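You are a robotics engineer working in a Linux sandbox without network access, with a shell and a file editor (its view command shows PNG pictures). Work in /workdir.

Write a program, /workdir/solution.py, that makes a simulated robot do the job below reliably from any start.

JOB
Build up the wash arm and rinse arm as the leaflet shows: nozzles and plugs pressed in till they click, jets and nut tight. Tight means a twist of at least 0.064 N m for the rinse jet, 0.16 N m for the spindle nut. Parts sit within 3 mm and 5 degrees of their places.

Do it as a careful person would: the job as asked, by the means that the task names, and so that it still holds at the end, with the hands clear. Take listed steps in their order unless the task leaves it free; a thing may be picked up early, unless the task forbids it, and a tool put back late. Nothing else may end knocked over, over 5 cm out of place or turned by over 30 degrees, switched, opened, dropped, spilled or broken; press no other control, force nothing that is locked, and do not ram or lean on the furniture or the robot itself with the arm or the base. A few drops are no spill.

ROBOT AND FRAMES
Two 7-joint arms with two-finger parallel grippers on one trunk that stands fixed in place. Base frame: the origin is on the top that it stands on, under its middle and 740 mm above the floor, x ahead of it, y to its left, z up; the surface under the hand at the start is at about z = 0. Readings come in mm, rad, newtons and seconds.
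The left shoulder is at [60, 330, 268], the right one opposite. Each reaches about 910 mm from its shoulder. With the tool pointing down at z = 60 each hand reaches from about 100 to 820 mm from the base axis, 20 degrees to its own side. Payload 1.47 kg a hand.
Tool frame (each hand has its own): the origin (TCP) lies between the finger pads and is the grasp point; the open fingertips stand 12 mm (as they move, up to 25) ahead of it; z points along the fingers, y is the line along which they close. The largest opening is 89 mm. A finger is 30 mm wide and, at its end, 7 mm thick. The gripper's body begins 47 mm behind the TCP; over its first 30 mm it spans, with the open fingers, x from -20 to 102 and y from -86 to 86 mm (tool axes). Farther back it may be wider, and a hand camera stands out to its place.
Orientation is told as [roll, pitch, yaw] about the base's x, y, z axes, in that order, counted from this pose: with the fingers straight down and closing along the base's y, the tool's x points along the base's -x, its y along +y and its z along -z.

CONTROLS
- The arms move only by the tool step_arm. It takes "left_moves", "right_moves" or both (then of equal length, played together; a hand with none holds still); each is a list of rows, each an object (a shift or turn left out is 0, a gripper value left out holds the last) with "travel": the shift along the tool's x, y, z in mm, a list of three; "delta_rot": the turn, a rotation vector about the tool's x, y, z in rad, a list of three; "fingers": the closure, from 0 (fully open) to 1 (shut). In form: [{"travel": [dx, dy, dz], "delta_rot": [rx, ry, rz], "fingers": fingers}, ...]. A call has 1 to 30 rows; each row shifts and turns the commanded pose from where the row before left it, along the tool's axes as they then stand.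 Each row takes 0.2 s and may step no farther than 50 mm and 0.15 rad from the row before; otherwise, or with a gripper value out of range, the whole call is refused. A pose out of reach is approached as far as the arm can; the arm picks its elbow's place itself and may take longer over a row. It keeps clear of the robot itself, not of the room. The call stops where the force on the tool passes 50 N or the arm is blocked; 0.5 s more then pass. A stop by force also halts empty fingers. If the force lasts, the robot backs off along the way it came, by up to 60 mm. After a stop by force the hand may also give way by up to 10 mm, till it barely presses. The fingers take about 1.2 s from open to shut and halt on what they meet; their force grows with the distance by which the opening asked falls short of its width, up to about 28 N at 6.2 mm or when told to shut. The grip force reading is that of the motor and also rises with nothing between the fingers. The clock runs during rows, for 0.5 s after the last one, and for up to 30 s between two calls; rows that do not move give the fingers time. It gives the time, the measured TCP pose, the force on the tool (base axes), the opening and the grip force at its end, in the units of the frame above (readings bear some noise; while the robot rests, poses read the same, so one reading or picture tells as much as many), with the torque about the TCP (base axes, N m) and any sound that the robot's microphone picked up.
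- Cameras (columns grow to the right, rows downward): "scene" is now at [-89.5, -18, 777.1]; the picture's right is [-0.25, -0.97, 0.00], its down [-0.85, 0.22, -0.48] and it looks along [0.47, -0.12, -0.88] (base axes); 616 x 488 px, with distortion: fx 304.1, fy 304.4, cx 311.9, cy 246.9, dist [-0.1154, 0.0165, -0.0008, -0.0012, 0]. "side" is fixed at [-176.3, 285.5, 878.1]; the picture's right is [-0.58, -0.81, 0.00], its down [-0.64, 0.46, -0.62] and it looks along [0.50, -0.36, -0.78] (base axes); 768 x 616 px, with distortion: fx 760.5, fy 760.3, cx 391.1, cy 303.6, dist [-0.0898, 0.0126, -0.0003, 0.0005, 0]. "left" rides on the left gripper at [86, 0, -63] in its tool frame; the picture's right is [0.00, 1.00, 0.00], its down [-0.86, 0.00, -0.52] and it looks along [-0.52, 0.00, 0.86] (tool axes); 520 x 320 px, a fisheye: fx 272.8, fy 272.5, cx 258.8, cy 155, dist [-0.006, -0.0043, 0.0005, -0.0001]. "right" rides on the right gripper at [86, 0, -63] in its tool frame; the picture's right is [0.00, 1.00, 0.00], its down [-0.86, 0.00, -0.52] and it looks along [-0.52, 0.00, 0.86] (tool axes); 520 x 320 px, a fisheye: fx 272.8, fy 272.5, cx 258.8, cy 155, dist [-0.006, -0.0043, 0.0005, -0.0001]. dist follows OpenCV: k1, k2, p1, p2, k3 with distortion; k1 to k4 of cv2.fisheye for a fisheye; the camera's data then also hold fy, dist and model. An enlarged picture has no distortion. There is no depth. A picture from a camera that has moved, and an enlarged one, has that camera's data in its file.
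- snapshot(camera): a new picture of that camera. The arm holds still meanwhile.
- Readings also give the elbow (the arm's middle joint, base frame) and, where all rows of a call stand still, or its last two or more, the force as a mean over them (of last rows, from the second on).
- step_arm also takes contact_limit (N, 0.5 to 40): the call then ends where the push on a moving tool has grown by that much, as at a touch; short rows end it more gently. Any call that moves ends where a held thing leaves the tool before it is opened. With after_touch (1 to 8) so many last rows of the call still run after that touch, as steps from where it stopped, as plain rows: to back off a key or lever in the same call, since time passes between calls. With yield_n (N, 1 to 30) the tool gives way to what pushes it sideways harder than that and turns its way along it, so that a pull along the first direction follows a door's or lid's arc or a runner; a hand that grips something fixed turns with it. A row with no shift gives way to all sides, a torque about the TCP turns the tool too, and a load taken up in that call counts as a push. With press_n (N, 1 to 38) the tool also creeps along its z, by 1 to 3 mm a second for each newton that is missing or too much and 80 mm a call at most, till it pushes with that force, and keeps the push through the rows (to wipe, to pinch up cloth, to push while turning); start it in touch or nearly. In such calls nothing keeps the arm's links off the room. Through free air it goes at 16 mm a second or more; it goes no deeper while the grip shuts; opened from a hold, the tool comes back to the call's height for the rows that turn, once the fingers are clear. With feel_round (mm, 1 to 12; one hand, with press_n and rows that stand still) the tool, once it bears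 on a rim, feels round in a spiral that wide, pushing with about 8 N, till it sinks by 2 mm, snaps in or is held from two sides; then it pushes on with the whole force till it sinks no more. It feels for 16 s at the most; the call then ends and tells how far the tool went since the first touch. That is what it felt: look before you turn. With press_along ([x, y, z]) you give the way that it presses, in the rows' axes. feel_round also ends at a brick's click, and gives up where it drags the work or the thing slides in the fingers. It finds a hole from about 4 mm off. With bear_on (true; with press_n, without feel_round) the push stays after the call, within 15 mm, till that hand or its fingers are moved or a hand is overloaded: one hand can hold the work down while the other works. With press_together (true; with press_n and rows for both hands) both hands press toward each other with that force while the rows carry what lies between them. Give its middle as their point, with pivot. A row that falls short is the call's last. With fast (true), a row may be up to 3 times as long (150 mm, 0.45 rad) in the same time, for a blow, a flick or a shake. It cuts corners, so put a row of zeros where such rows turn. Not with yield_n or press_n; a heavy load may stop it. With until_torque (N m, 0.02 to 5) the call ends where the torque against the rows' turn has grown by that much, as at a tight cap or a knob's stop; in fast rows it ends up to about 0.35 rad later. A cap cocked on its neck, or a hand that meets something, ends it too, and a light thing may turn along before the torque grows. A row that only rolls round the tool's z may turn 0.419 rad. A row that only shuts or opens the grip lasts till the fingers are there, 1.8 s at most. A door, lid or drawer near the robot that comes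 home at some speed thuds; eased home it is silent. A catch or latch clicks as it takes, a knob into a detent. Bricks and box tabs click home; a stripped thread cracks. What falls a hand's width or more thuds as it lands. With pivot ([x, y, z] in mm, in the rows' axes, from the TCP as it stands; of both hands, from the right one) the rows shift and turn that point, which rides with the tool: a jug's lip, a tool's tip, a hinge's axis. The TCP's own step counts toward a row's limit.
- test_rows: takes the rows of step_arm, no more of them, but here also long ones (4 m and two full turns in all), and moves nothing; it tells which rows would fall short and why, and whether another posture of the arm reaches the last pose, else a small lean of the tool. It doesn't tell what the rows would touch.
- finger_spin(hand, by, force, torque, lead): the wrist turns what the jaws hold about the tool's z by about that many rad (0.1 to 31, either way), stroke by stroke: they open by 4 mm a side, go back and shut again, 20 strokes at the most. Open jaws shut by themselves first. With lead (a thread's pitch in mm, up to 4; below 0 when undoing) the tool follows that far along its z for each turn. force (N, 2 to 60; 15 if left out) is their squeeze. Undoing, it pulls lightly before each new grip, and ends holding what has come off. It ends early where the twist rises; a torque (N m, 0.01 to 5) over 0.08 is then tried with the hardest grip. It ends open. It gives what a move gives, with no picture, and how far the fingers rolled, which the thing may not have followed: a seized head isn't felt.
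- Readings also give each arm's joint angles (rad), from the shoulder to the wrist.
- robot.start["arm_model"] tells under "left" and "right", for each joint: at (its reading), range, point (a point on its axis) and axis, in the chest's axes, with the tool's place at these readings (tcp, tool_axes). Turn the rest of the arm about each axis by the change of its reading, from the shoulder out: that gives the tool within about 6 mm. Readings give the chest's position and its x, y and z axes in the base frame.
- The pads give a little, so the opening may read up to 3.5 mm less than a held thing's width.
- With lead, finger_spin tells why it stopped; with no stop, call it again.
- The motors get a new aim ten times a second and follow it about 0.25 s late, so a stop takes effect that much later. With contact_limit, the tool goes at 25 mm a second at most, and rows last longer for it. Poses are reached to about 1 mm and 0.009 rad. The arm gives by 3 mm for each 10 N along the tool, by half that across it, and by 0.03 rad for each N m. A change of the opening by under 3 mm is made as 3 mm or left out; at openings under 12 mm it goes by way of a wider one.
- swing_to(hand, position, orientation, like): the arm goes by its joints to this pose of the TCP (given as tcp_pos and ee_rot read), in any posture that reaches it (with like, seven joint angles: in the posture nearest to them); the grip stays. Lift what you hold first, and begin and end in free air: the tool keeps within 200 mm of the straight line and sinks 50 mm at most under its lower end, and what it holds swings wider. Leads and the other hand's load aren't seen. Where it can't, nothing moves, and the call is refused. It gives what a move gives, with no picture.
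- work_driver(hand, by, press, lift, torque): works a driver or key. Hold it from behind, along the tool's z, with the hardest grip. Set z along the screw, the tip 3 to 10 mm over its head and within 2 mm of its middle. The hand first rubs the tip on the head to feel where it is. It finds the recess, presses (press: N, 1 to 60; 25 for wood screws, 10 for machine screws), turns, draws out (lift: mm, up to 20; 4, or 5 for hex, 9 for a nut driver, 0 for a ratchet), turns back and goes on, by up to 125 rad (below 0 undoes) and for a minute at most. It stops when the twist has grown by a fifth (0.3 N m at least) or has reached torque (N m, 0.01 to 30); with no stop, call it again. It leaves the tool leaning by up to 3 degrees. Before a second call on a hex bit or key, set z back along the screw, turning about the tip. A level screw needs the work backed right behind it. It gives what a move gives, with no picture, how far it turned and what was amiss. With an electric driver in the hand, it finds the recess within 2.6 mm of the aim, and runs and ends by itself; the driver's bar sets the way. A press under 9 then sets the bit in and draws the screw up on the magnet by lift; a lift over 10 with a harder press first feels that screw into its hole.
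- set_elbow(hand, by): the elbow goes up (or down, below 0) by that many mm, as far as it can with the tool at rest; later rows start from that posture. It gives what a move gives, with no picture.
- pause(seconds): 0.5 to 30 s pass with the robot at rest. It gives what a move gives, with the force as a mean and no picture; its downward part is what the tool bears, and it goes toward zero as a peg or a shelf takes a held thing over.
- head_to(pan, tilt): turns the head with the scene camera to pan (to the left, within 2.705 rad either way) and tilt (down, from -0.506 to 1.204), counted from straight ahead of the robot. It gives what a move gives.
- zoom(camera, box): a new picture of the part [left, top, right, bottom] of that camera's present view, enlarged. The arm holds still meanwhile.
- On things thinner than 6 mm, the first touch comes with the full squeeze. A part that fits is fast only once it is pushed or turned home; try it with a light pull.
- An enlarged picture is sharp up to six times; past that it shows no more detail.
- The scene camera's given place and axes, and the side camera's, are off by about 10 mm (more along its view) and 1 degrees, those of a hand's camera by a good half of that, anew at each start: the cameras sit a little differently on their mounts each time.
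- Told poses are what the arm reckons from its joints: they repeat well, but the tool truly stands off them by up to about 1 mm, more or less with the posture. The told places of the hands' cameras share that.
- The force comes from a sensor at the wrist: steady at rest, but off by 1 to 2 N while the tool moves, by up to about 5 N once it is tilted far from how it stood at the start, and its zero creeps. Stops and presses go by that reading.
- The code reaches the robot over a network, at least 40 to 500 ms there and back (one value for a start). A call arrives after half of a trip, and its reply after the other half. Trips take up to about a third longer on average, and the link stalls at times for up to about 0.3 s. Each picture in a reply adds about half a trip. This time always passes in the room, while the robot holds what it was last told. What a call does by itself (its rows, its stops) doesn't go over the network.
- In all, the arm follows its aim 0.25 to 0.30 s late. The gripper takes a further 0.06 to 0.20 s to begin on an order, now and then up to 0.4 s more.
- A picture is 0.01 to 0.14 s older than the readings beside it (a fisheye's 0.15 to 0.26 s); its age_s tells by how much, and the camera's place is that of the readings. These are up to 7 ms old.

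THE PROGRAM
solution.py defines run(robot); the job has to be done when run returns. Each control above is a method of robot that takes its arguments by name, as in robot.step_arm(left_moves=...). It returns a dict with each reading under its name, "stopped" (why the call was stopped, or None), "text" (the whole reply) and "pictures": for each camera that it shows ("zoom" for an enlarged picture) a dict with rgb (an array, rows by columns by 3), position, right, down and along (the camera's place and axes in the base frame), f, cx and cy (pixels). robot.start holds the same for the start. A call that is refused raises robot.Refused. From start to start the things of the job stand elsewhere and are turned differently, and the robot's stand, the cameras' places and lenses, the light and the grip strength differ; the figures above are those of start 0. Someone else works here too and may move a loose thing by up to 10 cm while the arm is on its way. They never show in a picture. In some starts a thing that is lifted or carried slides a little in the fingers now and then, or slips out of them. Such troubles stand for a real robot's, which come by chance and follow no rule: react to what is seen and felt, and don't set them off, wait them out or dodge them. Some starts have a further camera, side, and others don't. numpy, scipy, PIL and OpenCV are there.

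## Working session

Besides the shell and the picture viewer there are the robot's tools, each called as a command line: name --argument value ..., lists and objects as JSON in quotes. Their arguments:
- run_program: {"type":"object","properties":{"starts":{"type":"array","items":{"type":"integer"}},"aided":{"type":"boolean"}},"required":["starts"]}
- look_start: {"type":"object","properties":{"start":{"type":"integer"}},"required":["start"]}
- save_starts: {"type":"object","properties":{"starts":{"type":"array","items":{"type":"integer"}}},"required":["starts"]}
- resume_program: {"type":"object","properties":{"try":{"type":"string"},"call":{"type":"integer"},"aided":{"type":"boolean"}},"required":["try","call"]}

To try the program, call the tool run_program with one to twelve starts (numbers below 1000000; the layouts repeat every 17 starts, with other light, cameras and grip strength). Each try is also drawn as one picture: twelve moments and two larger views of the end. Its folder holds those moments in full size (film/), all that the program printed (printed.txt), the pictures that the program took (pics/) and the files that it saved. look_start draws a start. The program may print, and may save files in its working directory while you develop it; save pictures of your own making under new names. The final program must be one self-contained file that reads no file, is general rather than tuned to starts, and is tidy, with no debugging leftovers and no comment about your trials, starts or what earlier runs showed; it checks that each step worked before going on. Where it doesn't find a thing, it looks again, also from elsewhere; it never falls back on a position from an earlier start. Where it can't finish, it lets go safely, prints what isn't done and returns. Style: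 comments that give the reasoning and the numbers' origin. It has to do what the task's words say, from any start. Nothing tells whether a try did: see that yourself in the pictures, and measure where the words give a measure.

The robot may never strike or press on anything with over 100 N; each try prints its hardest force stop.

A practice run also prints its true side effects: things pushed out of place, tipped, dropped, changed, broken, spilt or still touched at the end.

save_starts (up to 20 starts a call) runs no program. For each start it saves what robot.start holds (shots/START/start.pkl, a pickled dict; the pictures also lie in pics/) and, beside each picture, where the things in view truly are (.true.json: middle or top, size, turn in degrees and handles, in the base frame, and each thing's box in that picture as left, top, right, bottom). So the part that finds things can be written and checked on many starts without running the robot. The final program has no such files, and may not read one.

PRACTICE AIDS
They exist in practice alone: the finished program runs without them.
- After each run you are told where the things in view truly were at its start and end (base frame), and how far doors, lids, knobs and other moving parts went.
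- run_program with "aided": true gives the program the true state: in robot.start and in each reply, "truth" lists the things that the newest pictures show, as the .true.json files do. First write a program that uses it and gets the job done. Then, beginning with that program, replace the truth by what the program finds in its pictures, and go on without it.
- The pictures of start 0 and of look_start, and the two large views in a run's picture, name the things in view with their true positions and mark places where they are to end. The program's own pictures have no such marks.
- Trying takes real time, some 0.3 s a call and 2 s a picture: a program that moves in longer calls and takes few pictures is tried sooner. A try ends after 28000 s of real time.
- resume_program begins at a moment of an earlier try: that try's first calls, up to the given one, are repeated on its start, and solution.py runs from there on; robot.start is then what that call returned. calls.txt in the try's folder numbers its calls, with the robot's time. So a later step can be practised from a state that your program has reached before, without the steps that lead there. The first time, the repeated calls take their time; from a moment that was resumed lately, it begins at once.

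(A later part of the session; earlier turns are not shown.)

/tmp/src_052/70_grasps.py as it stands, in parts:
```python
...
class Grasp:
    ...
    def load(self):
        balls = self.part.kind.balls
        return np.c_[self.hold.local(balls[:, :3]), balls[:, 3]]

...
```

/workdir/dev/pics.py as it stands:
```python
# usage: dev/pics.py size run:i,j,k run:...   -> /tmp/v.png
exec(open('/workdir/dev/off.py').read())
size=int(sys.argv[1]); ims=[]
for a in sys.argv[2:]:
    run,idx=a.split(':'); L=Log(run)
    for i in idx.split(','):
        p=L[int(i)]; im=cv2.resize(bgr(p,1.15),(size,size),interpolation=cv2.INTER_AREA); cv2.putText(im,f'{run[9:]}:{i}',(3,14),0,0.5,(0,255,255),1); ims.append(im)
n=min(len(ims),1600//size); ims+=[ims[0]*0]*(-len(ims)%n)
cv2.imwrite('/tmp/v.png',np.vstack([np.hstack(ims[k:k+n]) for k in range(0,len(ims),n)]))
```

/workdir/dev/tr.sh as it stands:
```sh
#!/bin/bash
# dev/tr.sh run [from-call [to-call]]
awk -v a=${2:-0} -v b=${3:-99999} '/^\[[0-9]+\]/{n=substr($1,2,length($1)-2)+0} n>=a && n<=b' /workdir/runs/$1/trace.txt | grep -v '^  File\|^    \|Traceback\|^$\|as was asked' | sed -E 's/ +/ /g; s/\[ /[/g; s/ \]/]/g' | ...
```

View /tmp/v.png

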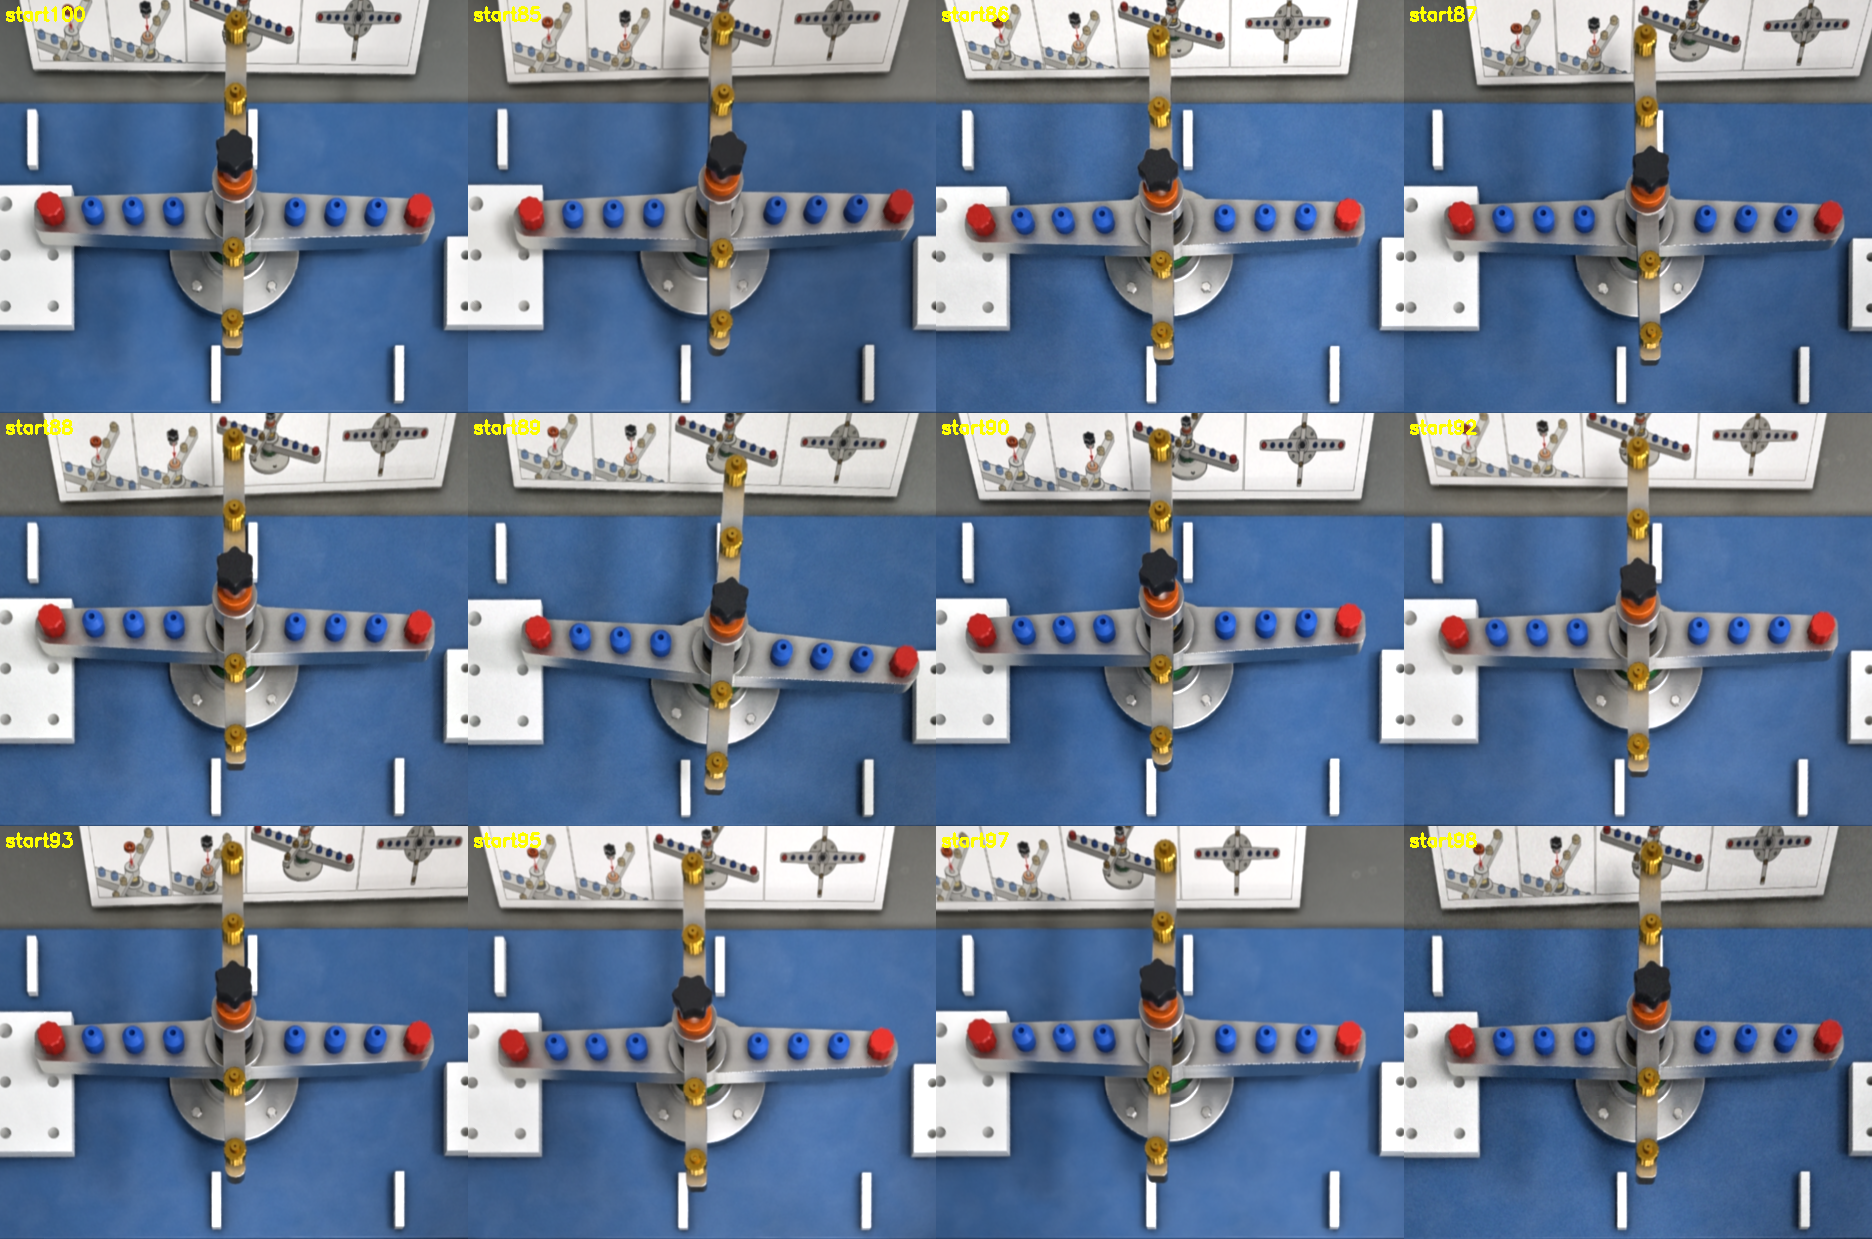

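```bash
cd /workdir && cat /tmp/mv.py; cat dev/t.sh; python3 - <<'E'
import pickle
for run,calls in (('052_start88',(1248,1249,1250)),('052_start89',(1119,1332,1400,1401)),('052_start100',(1209,1210)),('052_start85',(1156,1487))):
    M=pickle.load(open(f'runs/{run}/moves.pkl','rb'))
    for n,c,a,r,t in M:
        if n in calls: print(run,n,c,r.get('fingers rolled'),r.get('stopped'),[l for l in t.splitlines() if not l.startswith(('left_','right_','chest','head pan','time_s','stopped'))], r.get('right_torque'), r.get('left_torque'))
E
```

```text
import pickle,numpy as np,sys
np.set_printoptions(precision=1,suppress=True,linewidth=200)
M=pickle.load(open(f'/workdir/runs/{sys.argv[1]}/moves.pkl','rb')); h=sys.argv[4]
for c,ctl,a,r,t in M:
    if int(sys.argv[2])<=c<=int(sys.argv[3]):
        w=[(x['centre'],x['yaw'],x['tilt'],x['foot_top_z']) for x in r.get('truth',[]) if x['name']==sys.argv[5]]
        print(c,ctl,len(a.get(h+'_moves',[])),np.array(r[h+'_tcp_pos']),np.degrees(r[h+'_ee_rot']),r[h+'_gripper_width'],r[h+'_contact_force'],w,(r['stopped'] or '')[:60])
t () 
{ 
    n=$(grep "TROUBLE" runs/$1/trace.txt | sed -n "$2p" | sed -E 's/\[([0-9]+)\].*/\1/');
    W=${W:-170} dev/tr.sh $1 $((n-$3)) $((n+$4));
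    echo
}
052_start88 1248 step_arm None None [] [0.19, -0.04, -0.02] [-0.04, 0.06, -0.05]
052_start88 1249 finger_spin 14.469 None [] [0.2, -0.17, -0.01] [-0.03, 0.19, -0.05]
052_start88 1250 finger_spin 0.175 the twist at the wrist rose to the torque asked for ['fingers rolled: 0.175', 'strokes: 2'] [0.2, -0.12, -0.02] [-0.02, 0.16, -0.04]
052_start89 1119 finger_spin 14.8 the twist at the wrist rose to the torque asked for ['fingers rolled: 14.8', 'strokes: 7'] [0.14, -0.13, 0.0] [0.28, -0.04, -0.04]
052_start89 1332 finger_spin 14.8 the twist at the wrist rose to the torque asked for ['fingers rolled: 14.8', 'strokes: 7'] [0.1, -0.23, -0.01] [0.24, 0.19, -0.03]
052_start89 1400 finger_spin 18.85 None [] [0.1, -0.2, -0.01] [0.14, 0.05, -0.02]
052_start89 1401 finger_spin 14.8 the twist at the wrist rose to the torque asked for ['fingers rolled: 14.8', 'strokes: 7'] [0.13, -0.2, 0.0] [0.13, 0.07, -0.02]
052_start100 1209 finger_spin 0.017 the twist at the wrist rose to the torque asked for ['fingers rolled: 0.017', 'strokes: 2'] [-0.02, 0.01, -0.01] [0.08, -0.02, -0.05]
052_start100 1210 finger_spin -6.632 it has come off its thread and is still held ['fingers rolled: -6.632', 'strokes: 3'] [0.02, 0.01, 0.0] [0.08, 0.2, -0.01]
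052_start85 1156 finger_spin 15.656 the twist at the wrist rose to the torque asked for ['fingers rolled: 15.656', 'strokes: 8'] [-0.02, -0.11, -0.02] [0.12, 0.25, 0.1]
052_start85 1487 finger_spin 0.175 the twist at the wrist rose to the torque asked for ['fingers rolled: 0.175', 'strokes: 2'] [0.04, -0.07, -0.04] [0.0, 0.22, -0.01]
```

```bash
cd /workdir && . dev/t.sh; W=200 t 052_start100 2 22 22
```

```text
[1190] refit rinse[369.6 0.4 116.] t0 a-0 s1.83 by [-0.1 -0.19 -0.] [-0. -0.01 -0.13] 0.8 pic 149
[1193] touched False False -0.49 [0.21 0.47 -0.49]
[1195] grip 19.1 19.8 28.3 [-0.2 -0.32 -0.1]
[1195] swivel 0.12668356320285815
[1198] in hand [-0.04 -0.04 0.39] [0.01 -0.15 0.] 0.89 w 20.9 pic 150
[1198] refit rinse[369.6 0.4 116.] t0 a-0 s1.83 by [-0.57 -0.5 -0.] [0. 0.34 -0.08] 0.84 pic 150
[1200] lower 41.2 -> 12.6 False [-0.22 0.04 12.12] [-0.13 -0.04 -0.2]
[1201] lower 12.1 -> 0 True [0.08 -0.16 3.92] [0.17 -0.14 0.8]
[1202] bear 4.8 [439.2 -0.4 154.7] [0.79 0.76 3.27] 0.0 [-0.81 0.53 1.78]
[1203] bear 5 [439.1 -0.4 154.6] [-0.35 -0.02 6.49] 0.2 [2.25 -1. 2.15]
[1204] bear 5 [439.4 -0.4 154.6] [-1.01 0.17 5.33] 0.3 [-1.65 0.06 3.48]
[1205] rolled 13 [438.8 0. 154.2] [-1.1 0.33 4.01] [1.32 0.23 -0.64 2.03 0.17 0.93 0.58]
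[1206] bear 0 [440.1 0. 154.4] [2.06 0.59 0.27] 0.2 [1.88 -0.36 1.41]
[1207] pull [5.58 2.73 -7.17] True
[1209] STOP finger_spin the twist at the wrist rose to the torque asked for
[1209] spin 0.017 2 [0.78 -0.26 2.82] of 18.598228509251577 3.267
[1210] STOP finger_spin it has come off its thread and is still held
[1210] TROUBLE rinse jet at +70 mm Trouble('the rinse jet came tight too early') None 
[1211] pull [-0.23 -0.23 -0.1] False
[1218] put down at [454.9 -239.67 22.]
[1221] in hand [-0.58 -0.3 -0.74] [-0.02 0.39 0.] 0.77 w 20.9 pic 151
[1223] lower 49.4 -> 8 False [-0.5 0.37 8.5] [-0.02 -0.25 0.44]
[1224] lower 8.5 -> -6 True [-0.2 0.57 -1.7] [-0.22 -0.15 0.54]
[1229] refit jet[454.9 -239.7 22.] t0 a173 s0.85 by [0.11 0.74 -0.] [0. 0.01 1.61] 0.78 pic 152
```

```bash
cd /workdir && python3 - <<'E'
import pickle,glob,numpy as np
from collections import Counter
rows=[]
for f in sorted(glob.glob('runs/*/moves.pkl')):
    try: M=pickle.load(open(f,'rb'))
    except Exception as e: continue
    prev=None
    for n,c,a,r,t in M:
        if c=='finger_spin' and a['by']>0: rows.append((f.split('/')[1],n,a.get('torque'),r.get('fingers rolled'),r.get('strokes'),(r.get('stopped') or '')[:70],round(r['time_s']-prev['time_s'],1), round(r[a['hand']+'_joint angles'][6]-prev[a['hand']+'_joint angles'][6],2),prev[a['hand']+'_joint angles'][6],a['hand']))
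        if 'time_s' in r and 'left_joint angles' in r: prev=r
print(Counter(r[5] for r in rows))
for r in rows:
    if r[0]>='031' and (r[2]==0.14 and not 15.2<r[3]<15.9 or 14<r[3]<15.2): print(r)
print()
for r in rows:
    if r[0] in('052_start89','052_start85'): print(r)
E
grep -n finger_spin runs/038_start74/calls.txt | head -5 | cut -c1-250;  grep -n finger_spin runs/038_start82/calls.txt | head -5 | cut -c1-250
```

```text
Counter({'the twist at the wrist rose to the torque asked for': 196, '': 85, 'the grip shut on nothing': 2, 'the force on the tool passed its limit at 50 N (the readings are from ': 2})
('031_start1', 722, 0.14, 14.835, 7, 'the twist at the wrist rose to the torque asked for', 67.4, -1.0, 2.66, 'right')
('031_start1', 783, 0.14, 14.015, 8, 'the twist at the wrist rose to the torque asked for', 76.4, -2.04, 2.478, 'right')
('031_start7', 894, 0.14, 14.975, 7, 'the twist at the wrist rose to the torque asked for', 69.7, -0.85, 2.414, 'right')
('031_start7', 970, 0.14, 10.28, 6, 'the twist at the wrist rose to the torque asked for', 49.2, 0.22, 1.492, 'right')
('032_start34', 1469, 0.14, 14.818, 7, 'the twist at the wrist rose to the torque asked for', 60.6, 1.78, 0.33, 'right')
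('032_start34', 1546, 0.3, 14.8, 7, 'the twist at the wrist rose to the torque asked for', 73.8, -0.88, 3.051, 'right')
('032_start38', 1386, 0.14, 15.115, 7, 'the twist at the wrist rose to the torque asked for', 62.0, 1.94, 0.007, 'right')
('032_start40', 1446, 0.14, 14.975, 7, 'the twist at the wrist rose to the torque asked for', 68.6, -0.88, 2.429, 'right')
('032_start41', 1341, 0.14, 17.733, 8, 'the twist at the wrist rose to the torque asked for', 71.5, 1.22, -1.822, 'right')
('032_start43', 1298, 0.14, 3.665, 5, 'the twist at the wrist rose to the torque asked for', 28.3, 2.71, 0.215, 'right')
('032_start45', 1964, 0.14, 15.062, 8, 'the twist at the wrist rose to the torque asked for', 68.4, -0.24, 0.393, 'right')
('032_start46', 1599, 0.14, 14.975, 9, 'the twist at the wrist rose to the torque asked for', 75.7, -1.45, 0.789, 'right')
('032_start48', 1570, 0.14, 15.115, 9, 'the twist at the wrist rose to the torque asked for', 76.7, -2.16, 0.737, 'right')
('032_start49', 1259, 0.14, 14.8, 7, 'the twist at the wrist rose to the torque asked for', 60.2, 1.92, 0.237, 'right')
('033_start51', 1486, 0.14, 14.87, 7, 'the twist at the wrist rose to the torque asked for', 58.4, 1.96, 0.157, 'right')
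('033_start54', 1287, 0.14, 14.643, 7, 'the twist at the wrist rose to the torque asked for', 59.8, 1.75, 0.34, 'right')
('033_start56', 1232, 0.14, 15.987, 8, 'the twist at the wrist rose to the torque asked for', 69.7, -0.8, 0.337, 'right')
('033_start57', 1294, 0.14, 5.236, 3, 'the force on the tool passed its limit at 50 N (the readings are from ', 24.4, -1.04, 1.255, 'right')
('033_start57', 1358, 0.14, 8.552, 5, 'the twist at the wrist rose to the torque asked for', 45.9, -1.29, 2.773, 'right')
('033_start57', 1421, 0.14, 13.666, 7, 'the twist at the wrist rose to the torque asked for', 65.5, -2.81, 2.779, 'right')
('033_start59', 1313, 0.14, 15.149, 8, 'the twist at the wrist rose to the torque asked for', 75.7, -1.99, 2.332, 'right')
('033_start60', 1629, 0.3, 14.486, 7, 'the twist at the wrist rose to the torque asked for', 72.6, -1.41, 3.047, 'right')
('033_start64', 1190, 0.14, 14.853, 7, 'the twist at the wrist rose to the torque asked for', 59.1, 1.91, 0.251, 'right')
('033_start65', 1450, 0.14, 14.975, 8, 'the twist at the wrist rose to the torque asked for', 77.8, -2.1, 2.433, 'right')
('033_start65', 1593, 0.14, 14.905, 7, 'the twist at the wrist rose to the torque asked for', 60.2, 1.88, 0.279, 'right')
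('052_start100', 1209, 0.14, 0.017, 2, 'the twist at the wrist rose to the torque asked for', 11.4, 0.06, 0.59, 'right')
('052_start88', 1249, 0.14, 14.469, 8, '', 66.4, 2.41, 0.651, 'right')
('052_start88', 1250, 0.14, 0.175, 2, 'the twist at the wrist rose to the torque asked for', 21.0, -2.67, 3.06, 'right')
('052_start89', 1119, 0.14, 14.8, 7, 'the twist at the wrist rose to the torque asked for', 59.9, 1.83, 0.291, 'right')
('052_start89', 1332, 0.14, 14.8, 7, 'the twist at the wrist rose to the torque asked for', 59.0, 1.88, 0.145, 'right')
('052_start89', 1401, 0.3, 14.8, 7, 'the twist at the wrist rose to the torque asked for', 73.2, -0.93, 3.054, 'right')

('052_start85', 1156, 0.14, 15.656, 8, 'the twist at the wrist rose to the torque asked for', 69.4, -0.78, 0.478, 'right')
('052_start85', 1276, 0.14, 15.481, 8, 'the twist at the wrist rose to the torque asked for', 68.5, -0.98, 1.56, 'right')
('052_start85', 1333, 0.14, 15.219, 8, 'the twist at the wrist rose to the torque asked for', 69.2, -0.91, 0.648, 'right')
('052_start85', 1407, 0.14, 15.254, 7, 'the twist at the wrist rose to the torque asked for', 60.1, 1.96, -0.021, 'right')
('052_start85', 1485, 0.3, 18.675, 7, '', 68.0, 2.62, 0.44, 'right')
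('052_start85', 1486, 0.3, 15.708, 6, '', 65.3, -0.0, 3.056, 'right')
('052_start85', 1487, 0.3, 0.175, 2, 'the twist at the wrist rose to the torque asked for', 22.3, -2.52, 3.054, 'right')
('052_start89', 1058, 0.14, 15.376, 8, 'the twist at the wrist rose to the torque asked for', 70.1, -1.0, 0.754, 'right')
('052_start89', 1119, 0.14, 14.8, 7, 'the twist at the wrist rose to the torque asked for', 59.9, 1.83, 0.291, 'right')
('052_start89', 1174, 0.14, 15.237, 8, 'the twist at the wrist rose to the torque asked for', 75.7, -2.14, 1.723, 'right')
('052_start89', 1332, 0.14, 14.8, 7, 'the twist at the wrist rose to the torque asked for', 59.0, 1.88, 0.145, 'right')
('052_start89', 1400, 0.3, 18.85, 7, '', 66.2, 2.84, 0.218, 'right')
('052_start89', 1401, 0.3, 14.8, 7, 'the twist at the wrist rose to the torque asked for', 73.2, -0.93, 3.054, 'right')
1898:1898 3058.0 s finger_spin
1975:1975 3199.9 s finger_spin
2041:2041 3323.7 s finger_spin
2096:2096 3481.3 s finger_spin
2261:2261 3821.8 s finger_spin
1332:1332 2375.1 s finger_spin
1394:1394 2488.0 s finger_spin
1454:1454 2658.1 s finger_spin
1573:1573 2930.2 s finger_spin
1639:1639 3109.5 s finger_spin
```

```bash
cd /workdir && . dev/t.sh; W=230 t 052_start90 1 30 130 | grep -v "   bear\|REFUSED" | cut -c1-230
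```

```text
[134] centre [3.27 -2.64]
[137] lower 91.5 -> 4.5 False [-0.21 -0.5 3.91] [-0.04 0.1 0.02]
[138] lower 3.9 -> -5 True [-0.01 -0.6 0.41] [0.16 0.1 0.62]
[143] refit thrust[369.7 50.2 52.] t0 a0 s0.98 by [0.44 -0.28 -0.12] [0.06 0.01 -0.01] 0.93 pic 36
[143] ===== wash arm t 261 real 368 cpu 31 None
[154] inspect [377.45 -77.71 34.5] [bush[377.4 -77.8 34.6] t0 a-0 s0.97]
[154] take right bush[377.4 -77.8 34.6] t0 a-0 s0.97 lean 0.0 (0, 0, 38) spot [0. 0. 4.36] 50 0.45
[158] refit bush[377.4 -77.8 34.6] t0 a-0 s0.97 by [0.36 0.23 -0.] [0.01 -0.04 -0.03] 0.96 pic 39
[161] touched False False 0.09 [-0.57 0.58 -0.21]
[163] grip 0.0 38 22.9 [0.39 -0.07 0.24]
[163] TROUBLE wash arm Trouble("the fingers didn't shut on the bearing bush") None 
[175] refit manifold[369.7 50.2 -0.] t0 a0 s0.81? by [-0.43 0.26 0.] [-0.02 -0.03 0.19] 0.8 pic -1
[175] survey manifold[369.5 50.3 -0.] t0 a0 s0.81? [wash[493.3 149.7 31.9] t1 a90 s2.16?, rinse[227.4 158.6 16.2] t2 a104 s1.20?, nozzle[260.7 388.9 10.4] t90 a37 s0.93?, spacer[253.7 -64.6 16.] t0 a0 s0.92?, nozzle[370.3 440.2 10
[181] refit manifold[369.5 50.3 -0.] t0 a0 s0.81 by [0.4 0.05 -0.] [0. 0.02 -1.] 0.76 pic 46
[187] on seat? [1.34 0.5 78.07] wash[371.1 50.8 147.1] t5 a90 s0.19? True pic 48
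[193] inspect [361.32 244.77 30.25] [nozzle[364.6 246.4 25.7] t0 a0 s0.88]
[193] take left nozzle[364.6 246.4 25.7] t0 a0 s0.88 lean 0.0 (0, 0, 20.8) spot [0. 0. 20.] 32.8 1.21
[197] refit nozzle[364.6 246.4 25.7] t0 a0 s0.88 by [0.06 0.39 -0.] [0.1 -0. -0.06] 0.88 pic 52
[200] touched True True -1.09 [-0.36 0.25 -1.09]
[202] grip 20.8 20.8 27.8 [0.25 0.04 1.75]
[204] put down at [289.76 185.22 23.75]
[207] in hand [0.23 0.04 -0.31] [0. -0.27 -0.] 0.93 w 20.8 pic 53
[208] lower 48.7 -> 8 False [0.14 0.38 8.05] [0.06 -0.27 0.08]
[209] lower 8.0 -> -6 True [0.14 0.18 -0.55] [-0.44 0.23 0.48]
[214] refit nozzle[289.8 185.2 23.8] t0 a-27 s0.88 by [0.26 0.35 -0.] [0.05 -0.03 -0.23] 1.0 pic 54
[222] inspect [421.66 -65.38 27.19] [bush[421.8 -65.1 27.1] t68 a-150 s0.87]
[222] take right bush[421.8 -65.1 27.1] t68 a-150 s0.87 lean 8.0 (-60, 0, 38) spot [0. 0. 7.86] 44 1.63
[227] refit bush[421.8 -65.1 27.1] t68 a-150 s0.87 by [0.13 -0.21 -0.01] [-0. -0.02 -0.] 0.9 pic 57
[230] TROUBLE wash arm Trouble('the fingers met something beside the bearing bush') None 
[242] refit manifold[369.7 50.3 -0.] t0 a-0 s0.81? by [-0.42 0.11 0.] [-0.02 -0.03 0.32] 0.8 pic -1
[242] survey manifold[369.5 50.4 -0.] t0 a-0 s0.81? [wash[493.1 149.7 32.1] t1 a90 s2.16?, rinse[226.8 158.2 17.7] t3 a103 s1.22?, nozzle[260.6 388.8 10.4] t90 a37 s0.92?, spacer[253.7 -64.6 16.] t0 a0 s0.92?, nozzle[370.3 440.3 1
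[252] refit manifold[369.5 50.4 -0.] t0 a-0 s0.81 by [0.48 -0.18 -0.] [-0.02 0.02 0.67] 0.79 pic 64
[258] on seat? [1.51 0.86 76.31] wash[371.3 51.1 145.3] t6 a90 s0.25? True pic 66
[265] inspect [421.63 -65.34 27.19] [bush[421.6 -65.2 27.2] t68 a-150 s0.84]
[265] take right bush[421.6 -65.2 27.2] t68 a-150 s0.84 lean 34.0 (34, 0, 38) spot [0. -0. 14.86] 44 1.95
[267] swing off right [0.79 -0.02 -0.01 2.63 0.23 0.13 -1.33] -> [0.34 0.04 0.53 2.73 0.83 -0.28 -0.53] got [0.79 0.03 0.06 2.75 0.72 -0.27 -0.44]
[269] refit bush[421.6 -65.2 27.2] t68 a-150 s0.84 by [0.2 -0.11 -0.01] [-0.08 0.14 -0.21] 0.86 pic 70
[269] TROUBLE wash arm NoWay('the right arm has no room for a straight move') None 
[280] refit manifold[369.8 50.3 -0.] t0 a0 s0.81? by [-0.44 0.12 0.] [-0.02 -0.03 0.13] 0.81 pic -1
[280] survey manifold[369.5 50.3 -0.] t0 a0 s0.81? [wash[493.2 149.7 32.] t1 a90 s2.16?, rinse[227. 158.3 17.2] t2 a103 s1.21?, nozzle[260.6 388.9 10.4] t90 a37 s0.93?, spacer[253.7 -64.6 16.] t0 a0 s0.92?, nozzle[370.3 440.2 10.4
[286] refit manifold[369.5 50.3 -0.] t0 a0 s0.81 by [0.52 -0.03 -0.] [0.04 0. -0.7] 0.76 pic 77
[292] on seat? [1.15 -0.47 77.65] wash[371. 49.9 146.6] t7 a89 s0.21? True pic 79
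[293] take right bush[421.8 -65.3 27.2] t68 a-150 s0.84 lean 40.0 (34, 0, 38) spot [-10. -0. 20.86] 50 3.05
```

```bash
cd /workdir && . dev/t.sh; W=170 t 052_start86 2 50 10 | grep -v "REFUSED"; W=170 t 052_start88 1 24 3
```

```text
[1170] measured rinse[130.3 13.4 12.6] t16 a83 s1.16? -> rinse[130.5 13.2 13.3] t1 a83 s1.99 roll 0.0 pic 152
[1170] take left rinse[130.5 13.2 13.3] t1 a83 s1.99 lean 47.0 (-48, 0, 42) spot [-12.5 0. 21.42] 54 4.33
[1178] refit rinse[130.5 13.2 13.3] t1 a83 s1.99 by [-0.65 -0.03 -0.] [0.04 -0. 0.33] 0.51 pic 154
[1184] touched False False -0.35 [-0.45 -0.14 -0.15]
[1186] grip 43.3 42 27.3 [0.25 -0.31 1.4]
[1199] in hand [0.44 -0.06 1.66] [0.03 -1.06 -0.03] 0.38 w 42.2 pic 155
[1199] slid? [3.07 -0.03 1.74] [0.01 16.25 -0.01] 0.43
[1199] refit manifold[319.6 49.9 -0.] t0 a0 s0.82 by [-0.09 0.19 -0.] [-0. -0. -0.23] 0.99 pic 155
[1201] lower 70.3 -> 45.4 False [-0.13 -0.09 44.98] [-0.17 0.13 -0.11]
[1202] lower 45.0 -> 32.4 False [-0.33 -0.29 31.98] [-0.07 0.13 -0.21]
[1204] centre [3.3 -0.7]
[1207] centre [1. -4.5]
[1209] lower 32.0 -> 4.5 True [1.27 0.71 16.58] [0.53 -0.37 0.29]
[1210] bear 4.3 [328.3 50.8 156.2] [1.38 -1.99 2.99]
[1211] bear 7.0 [328.4 50.7 156.1] [-0.6 0.69 7.09]
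[1212] bear 10 [328.4 50.7 156.] [0.44 -0.88 9.18]
[1213] bear 10 [328.3 50.7 155.9] [0.43 -0.88 8.95]
[1214] bear 10 [328.3 50.7 155.9] [0.45 -0.9 8.76]
[1215] bear 0 [328.5 50.8 155.7] [0.35 2.47 0.31]
[1216] bear 0 [328.7 50.8 155.8] [-1.58 0.82 -1.23]
[1216] TROUBLE rinse arm Trouble("the rinse arm doesn't go down the spindle") None 

[1269] refit jet[407.9 -402.7 14.9] t0 a-2 s0.89 by [-0.21 -0.07 -0.] [0.02 -0.01 0.04] 0.87 pic 150
[1271] touched False False -0.49 [-0.38 -0.26 -0.49]
[1273] grip 20.8 21 28.4 [-1.17 -1.07 -1.1]
[1275] take left rinse[368.9 0. 116.] t0 a0 s1.49 lean 0.0 (0, 0, 20.5) spot [0. 0. 18.5] 40.5 1.71
[1278] refit rinse[368.9 0. 116.] t0 a0 s1.49 by [-2.56 0.19 0.01] [0.02 0.03 0.15] 0.55 pic 151
[1280] touched False False -0.15 [-0.42 -0.16 -0.15]
[1282] grip 20.0 20.5 28.0 [-0.07 0.1 -0.15]
[1282] swivel -0.15039111191925103
[1287] in hand [-0.11 0.29 0.19] [0.02 0.62 -0.] 0.58 w 20.8 pic 152
[1287] slid? [-3.22 0.31 2.78] [0. -13.04 0.] 0.65
[1287] refit rinse[368.9 0. 116.] t0 a0 s1.49 by [3.73 3.38 0.01] [0.03 1.45 -0.15] 0.7 pic 152
[1289] lower 36.6 -> 12.6 False [0.17 0.55 12.77] [0.19 0.11 0.07]
[1290] lower 12.8 -> 0 True [-0.63 0.65 0.97] [-0.11 0.01 0.67]
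[1291] rolled 13 [238.2 3.7 155.8] [0.01 0.21 0.31] [0.76 -0.21 0.3 2.47 0.11 0.89 0.31]
[1292] pull [0.09 0. -0.21] False
[1293] TROUBLE rinse jet at -135 mm Trouble("the rinse jet didn't catch its thread") None 
[1294] pull [0.02 0.09 -0.29] False
```

```bash
cd /workdir && python3 - <<'E'
import pickle,numpy as np
np.set_printoptions(precision=2,suppress=True,linewidth=200)
M=pickle.load(open('runs/052_start86/moves.pkl','rb'))
for n,c,a,r,t in M:
    if 1186<=n<=1220 and 'left_torque' in r: print(n,c,r['left_tcp_pos'],np.degrees(r['left_ee_rot']),r['left_gripper_width'],r['left_contact_force'],r['left_torque'])
E
. dev/t.sh; W=170 t 052_start86 2 0 50 | cut -c1-170; grep -h "go down the spindle" runs/03[1-7]*/trace.txt | cut -c1-100
```

```text
1186 step_arm [130.7, 20.1, 37.0] [-0.4  46.7  83.08] 43.3 [0.3, -0.2, 1.4] [0.12, 0.03, -0.04]
1187 step_arm [130.0, 19.8, 50.6] [-0.4  46.7  83.19] 42.5 [0.6, -0.4, -1.2] [0.11, 0.07, -0.06]
1188 step_arm [130.1, 20.9, 162.3] [-0.23 46.64 83.19] 42.5 [0.4, -0.7, -1.2] [0.16, 0.08, -0.06]
1190 swing_to [286.4, 3.5, 193.6] [-33.92  31.91  67.61] 42.5 [0.4, -1.0, -0.8] [0.2, 0.12, 0.03]
1191 swing_to [403.9, 26.2, 241.1] [-46.01   9.28  67.32] 42.5 [0.3, -0.8, -1.0] [0.11, 0.14, 0.06]
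1192 swing_to [472.2, 63.6, 282.6] [-44.92 -11.57  69.61] 42.5 [0.5, -0.6, -1.0] [0.06, 0.18, 0.07]
1193 swing_to [494.1, 91.6, 303.9] [-31.57 -26.41  62.91] 42.2 [0.2, -0.8, -0.6] [0.04, 0.17, 0.08]
1194 swing_to [480.0, 97.2, 305.2] [ -9.68 -27.9   44.4 ] 42.2 [0.6, -0.6, -0.8] [0.03, 0.19, 0.06]
1195 swing_to [473.2, 153.7, 255.2] [12.78 -5.56 31.17] 42.2 [0.3, -0.6, -0.9] [0.05, 0.06, 0.0]
1196 swing_to [451.4, 168.2, 246.7] [ 3.78 28.59 16.1 ] 42.2 [0.3, -0.4, -1.2] [0.08, 0.01, -0.04]
1197 swing_to [327.5, 95.2, 209.6] [ 0.   47.9   0.11] 42.2 [0.6, -0.3, -1.2] [0.06, -0.01, -0.04]
1198 step_arm [327.5, 95.3, 209.6] [ 0.   47.9   0.11] 42.2 [0.5, -0.4, -1.2] [0.08, -0.02, -0.06]
1200 step_arm [327.5, 49.4, 209.9] [ 0.   47.9   0.11] 42.2 [0.5, -0.4, -1.2] [0.08, -0.02, -0.07]
1201 step_arm [327.0, 49.9, 184.6] [ 0.   47.9   0.23] 42.2 [0.4, -0.3, -1.3] [0.06, -0.02, -0.05]
1202 step_arm [326.8, 49.7, 171.6] [ 0.   47.9   0.11] 42.2 [0.5, -0.3, -1.4] [0.06, 0.01, -0.03]
1203 step_arm [327.5, 53.0, 171.8] [ 0.   47.9   0.23] 42.2 [1.4, -1.4, -1.7] [0.09, -0.02, -0.09]
1204 step_arm [327.1, 49.0, 171.7] [ 0.   47.9   0.23] 42.2 [1.2, 0.1, -1.8] [0.07, -0.01, -0.05]
1205 step_arm [327.0, 51.1, 171.9] [ 0.   47.9   0.23] 42.2 [0.7, -0.3, -1.4] [0.06, 0.02, -0.04]
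1206 step_arm [325.8, 51.1, 171.6] [ 0.   47.9   0.23] 42.2 [1.8, -0.8, -2.5] [0.05, -0.04, -0.04]
1207 step_arm [331.3, 51.1, 171.7] [ 0.   47.9   0.23] 42.2 [0.3, -0.5, -1.3] [0.06, -0.01, -0.06]
1208 step_arm [328.6, 50.7, 171.6] [ 0.   47.9   0.23] 42.2 [0.5, -0.1, -1.6] [0.04, 0.02, -0.03]
1209 step_arm [328.4, 50.7, 156.2] [ 0.   47.9   0.23] 42.2 [1.1, -0.8, -0.9] [0.07, -0.03, -0.04]
1210 step_arm [328.3, 50.8, 156.2] [-0.11 47.67  0.17] 42.2 [2.0, -2.6, 2.1] [0.07, -0.06, -0.01]
1211 step_arm [328.4, 50.7, 156.1] [ 0.11 48.01  0.17] 42.2 [-0.2, 0.2, 5.8] [0.11, 0.05, -0.04]
1212 step_arm [328.4, 50.7, 156.0] [ 0.   47.9   0.17] 42.2 [1.1, -1.2, 7.8] [0.12, 0.04, -0.01]
1213 step_arm [328.3, 50.7, 155.9] [ 0.   47.9   0.17] 42.2 [1.0, -1.5, 8.0] [0.13, 0.0, -0.03]
1214 step_arm [328.3, 50.7, 155.9] [ 0.   47.9   0.17] 42.2 [1.1, -1.2, 7.4] [0.09, 0.04, 0.01]
1215 step_arm [328.5, 50.8, 155.7] [ 0.29 47.9   0.4 ] 42.2 [1.0, 2.2, -1.9] [0.15, 0.0, -0.06]
1216 step_arm [328.7, 50.8, 155.8] [ 0.11 48.01  0.23] 42.2 [-1.4, 0.0, -2.6] [0.11, 0.03, -0.06]
1217 step_arm [329.2, 50.5, 156.1] [ 0.   48.01  0.23] 54.4 [0.5, -0.5, 0.5] [0.08, 0.02, -0.07]
1218 step_arm [329.2, 50.8, 176.2] [ 0.11 47.9   0.23] 54.4 [0.4, -0.2, 0.4] [0.05, 0.01, -0.04]
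1219 step_arm [329.0, 50.7, 175.9] [ 0.11 47.96  0.17] 54.4 [0.7, -0.3, 0.6] [0.06, 0.01, -0.05]
1220 swing_to [443.4, 163.5, 275.1] [ 4.3  19.82 17.88] 54.4 [0.8, -0.7, 0.5] [0.11, 0.1, -0.04]
[1216] bear 0 [328.7 50.8 155.8] [-1.58 0.82 -1.23]
[1216] TROUBLE rinse arm Trouble("the rinse arm doesn't go down the spindle") None 
[1227] refit manifold[320.4 50.3 -0.] t0 a0 s0.82? by [-1.75 0.32 -0.] [0. -0. 0.04] 0.72 pic -1
[1227] swing wash[319.5 50.4 69.] t0 a90 s2.98 0.23611168085007062 0.8617220388906563
[1227] on top? rinse[327. 52. 101.2] t5 a173 s0.84?
[1227] survey manifold[319.5 50.4 -0.] t0 a0 s0.82? [rinse[327. 52. 101.2] t5 a173 s0.84?, top[368.9 -207.1 12.] t0 a-0 s0.86?, jet[290.3 -305.9 11.] t180 a-180 s0.85?, j
[1233] refit manifold[319.5 50.4 -0.] t0 a0 s0.82 by [-0.02 -0.17 -0.] [0.03 -0. -0.33] 0.79 pic 162
[1239] on seat? [-0.22 0.03 -0.61] rinse[319.2 50.4 115.4] t2 a-6 s0.76? True pic 164
[1247] refit manifold[319.5 50.3 -0.] t0 a0 s0.82 by [-0.82 0.24 0.] [0. 0. 0.03] 0.85 pic -1
[1247] swing rinse[318.8 50.5 115.4] t2 a-6 s0.76 -0.11373673854058013 0.8762604958328086
[1247] swing wash[319.1 50.4 69.] t0 a90 s2.98 0.3306968080037685 0.8605047832837901
[1247] survey manifold[319.1 50.5 -0.] t0 a0 s0.82 [top[368.9 -207.1 12.] t0 a-0 s0.87?, jet[290.2 -306. 11.] t180 a-180 s0.86?, jet[411.4 -296.5 11.] t180 a-180 s0.83?, 
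[1247] ===== rinse jet at +70 mm t 2066 real 4264 cpu 144 None
[1247] take right jet[178.9 -204.7 22.] t0 a-62 s0.83 lean 0.0 (0, 0, 21) spot [0. 0. 22.5] 33 2.98
[1254] refit jet[178.9 -204.7 22.] t0 a-62 s0.83 by [-0.15 0.35 -0.] [-0.02 0.02 0.04] 0.86 pic 172
[1260] touched False False -0.6 [-0.41 0.37 -0.8]
[1262] grip 20.4 21 28.3 [0.47 1.18 0.07]
[1264] take left rinse[318.8 50.5 115.4] t2 a-6 s0.76 lean 2.0 (0, 0, 19.8) spot [0. 0. 18.5] 39.8 2.1

[308] TROUBLE wash arm Trouble("the wash arm doesn't go down the spindle") None
[443] TROUBLE bearing bush Trouble("the bearing bush doesn't go down the spindle") None
```

```bash
cd /workdir && python3 dev/pics.py 520 052_start86:152,154,155
```

```text
(no output)
```

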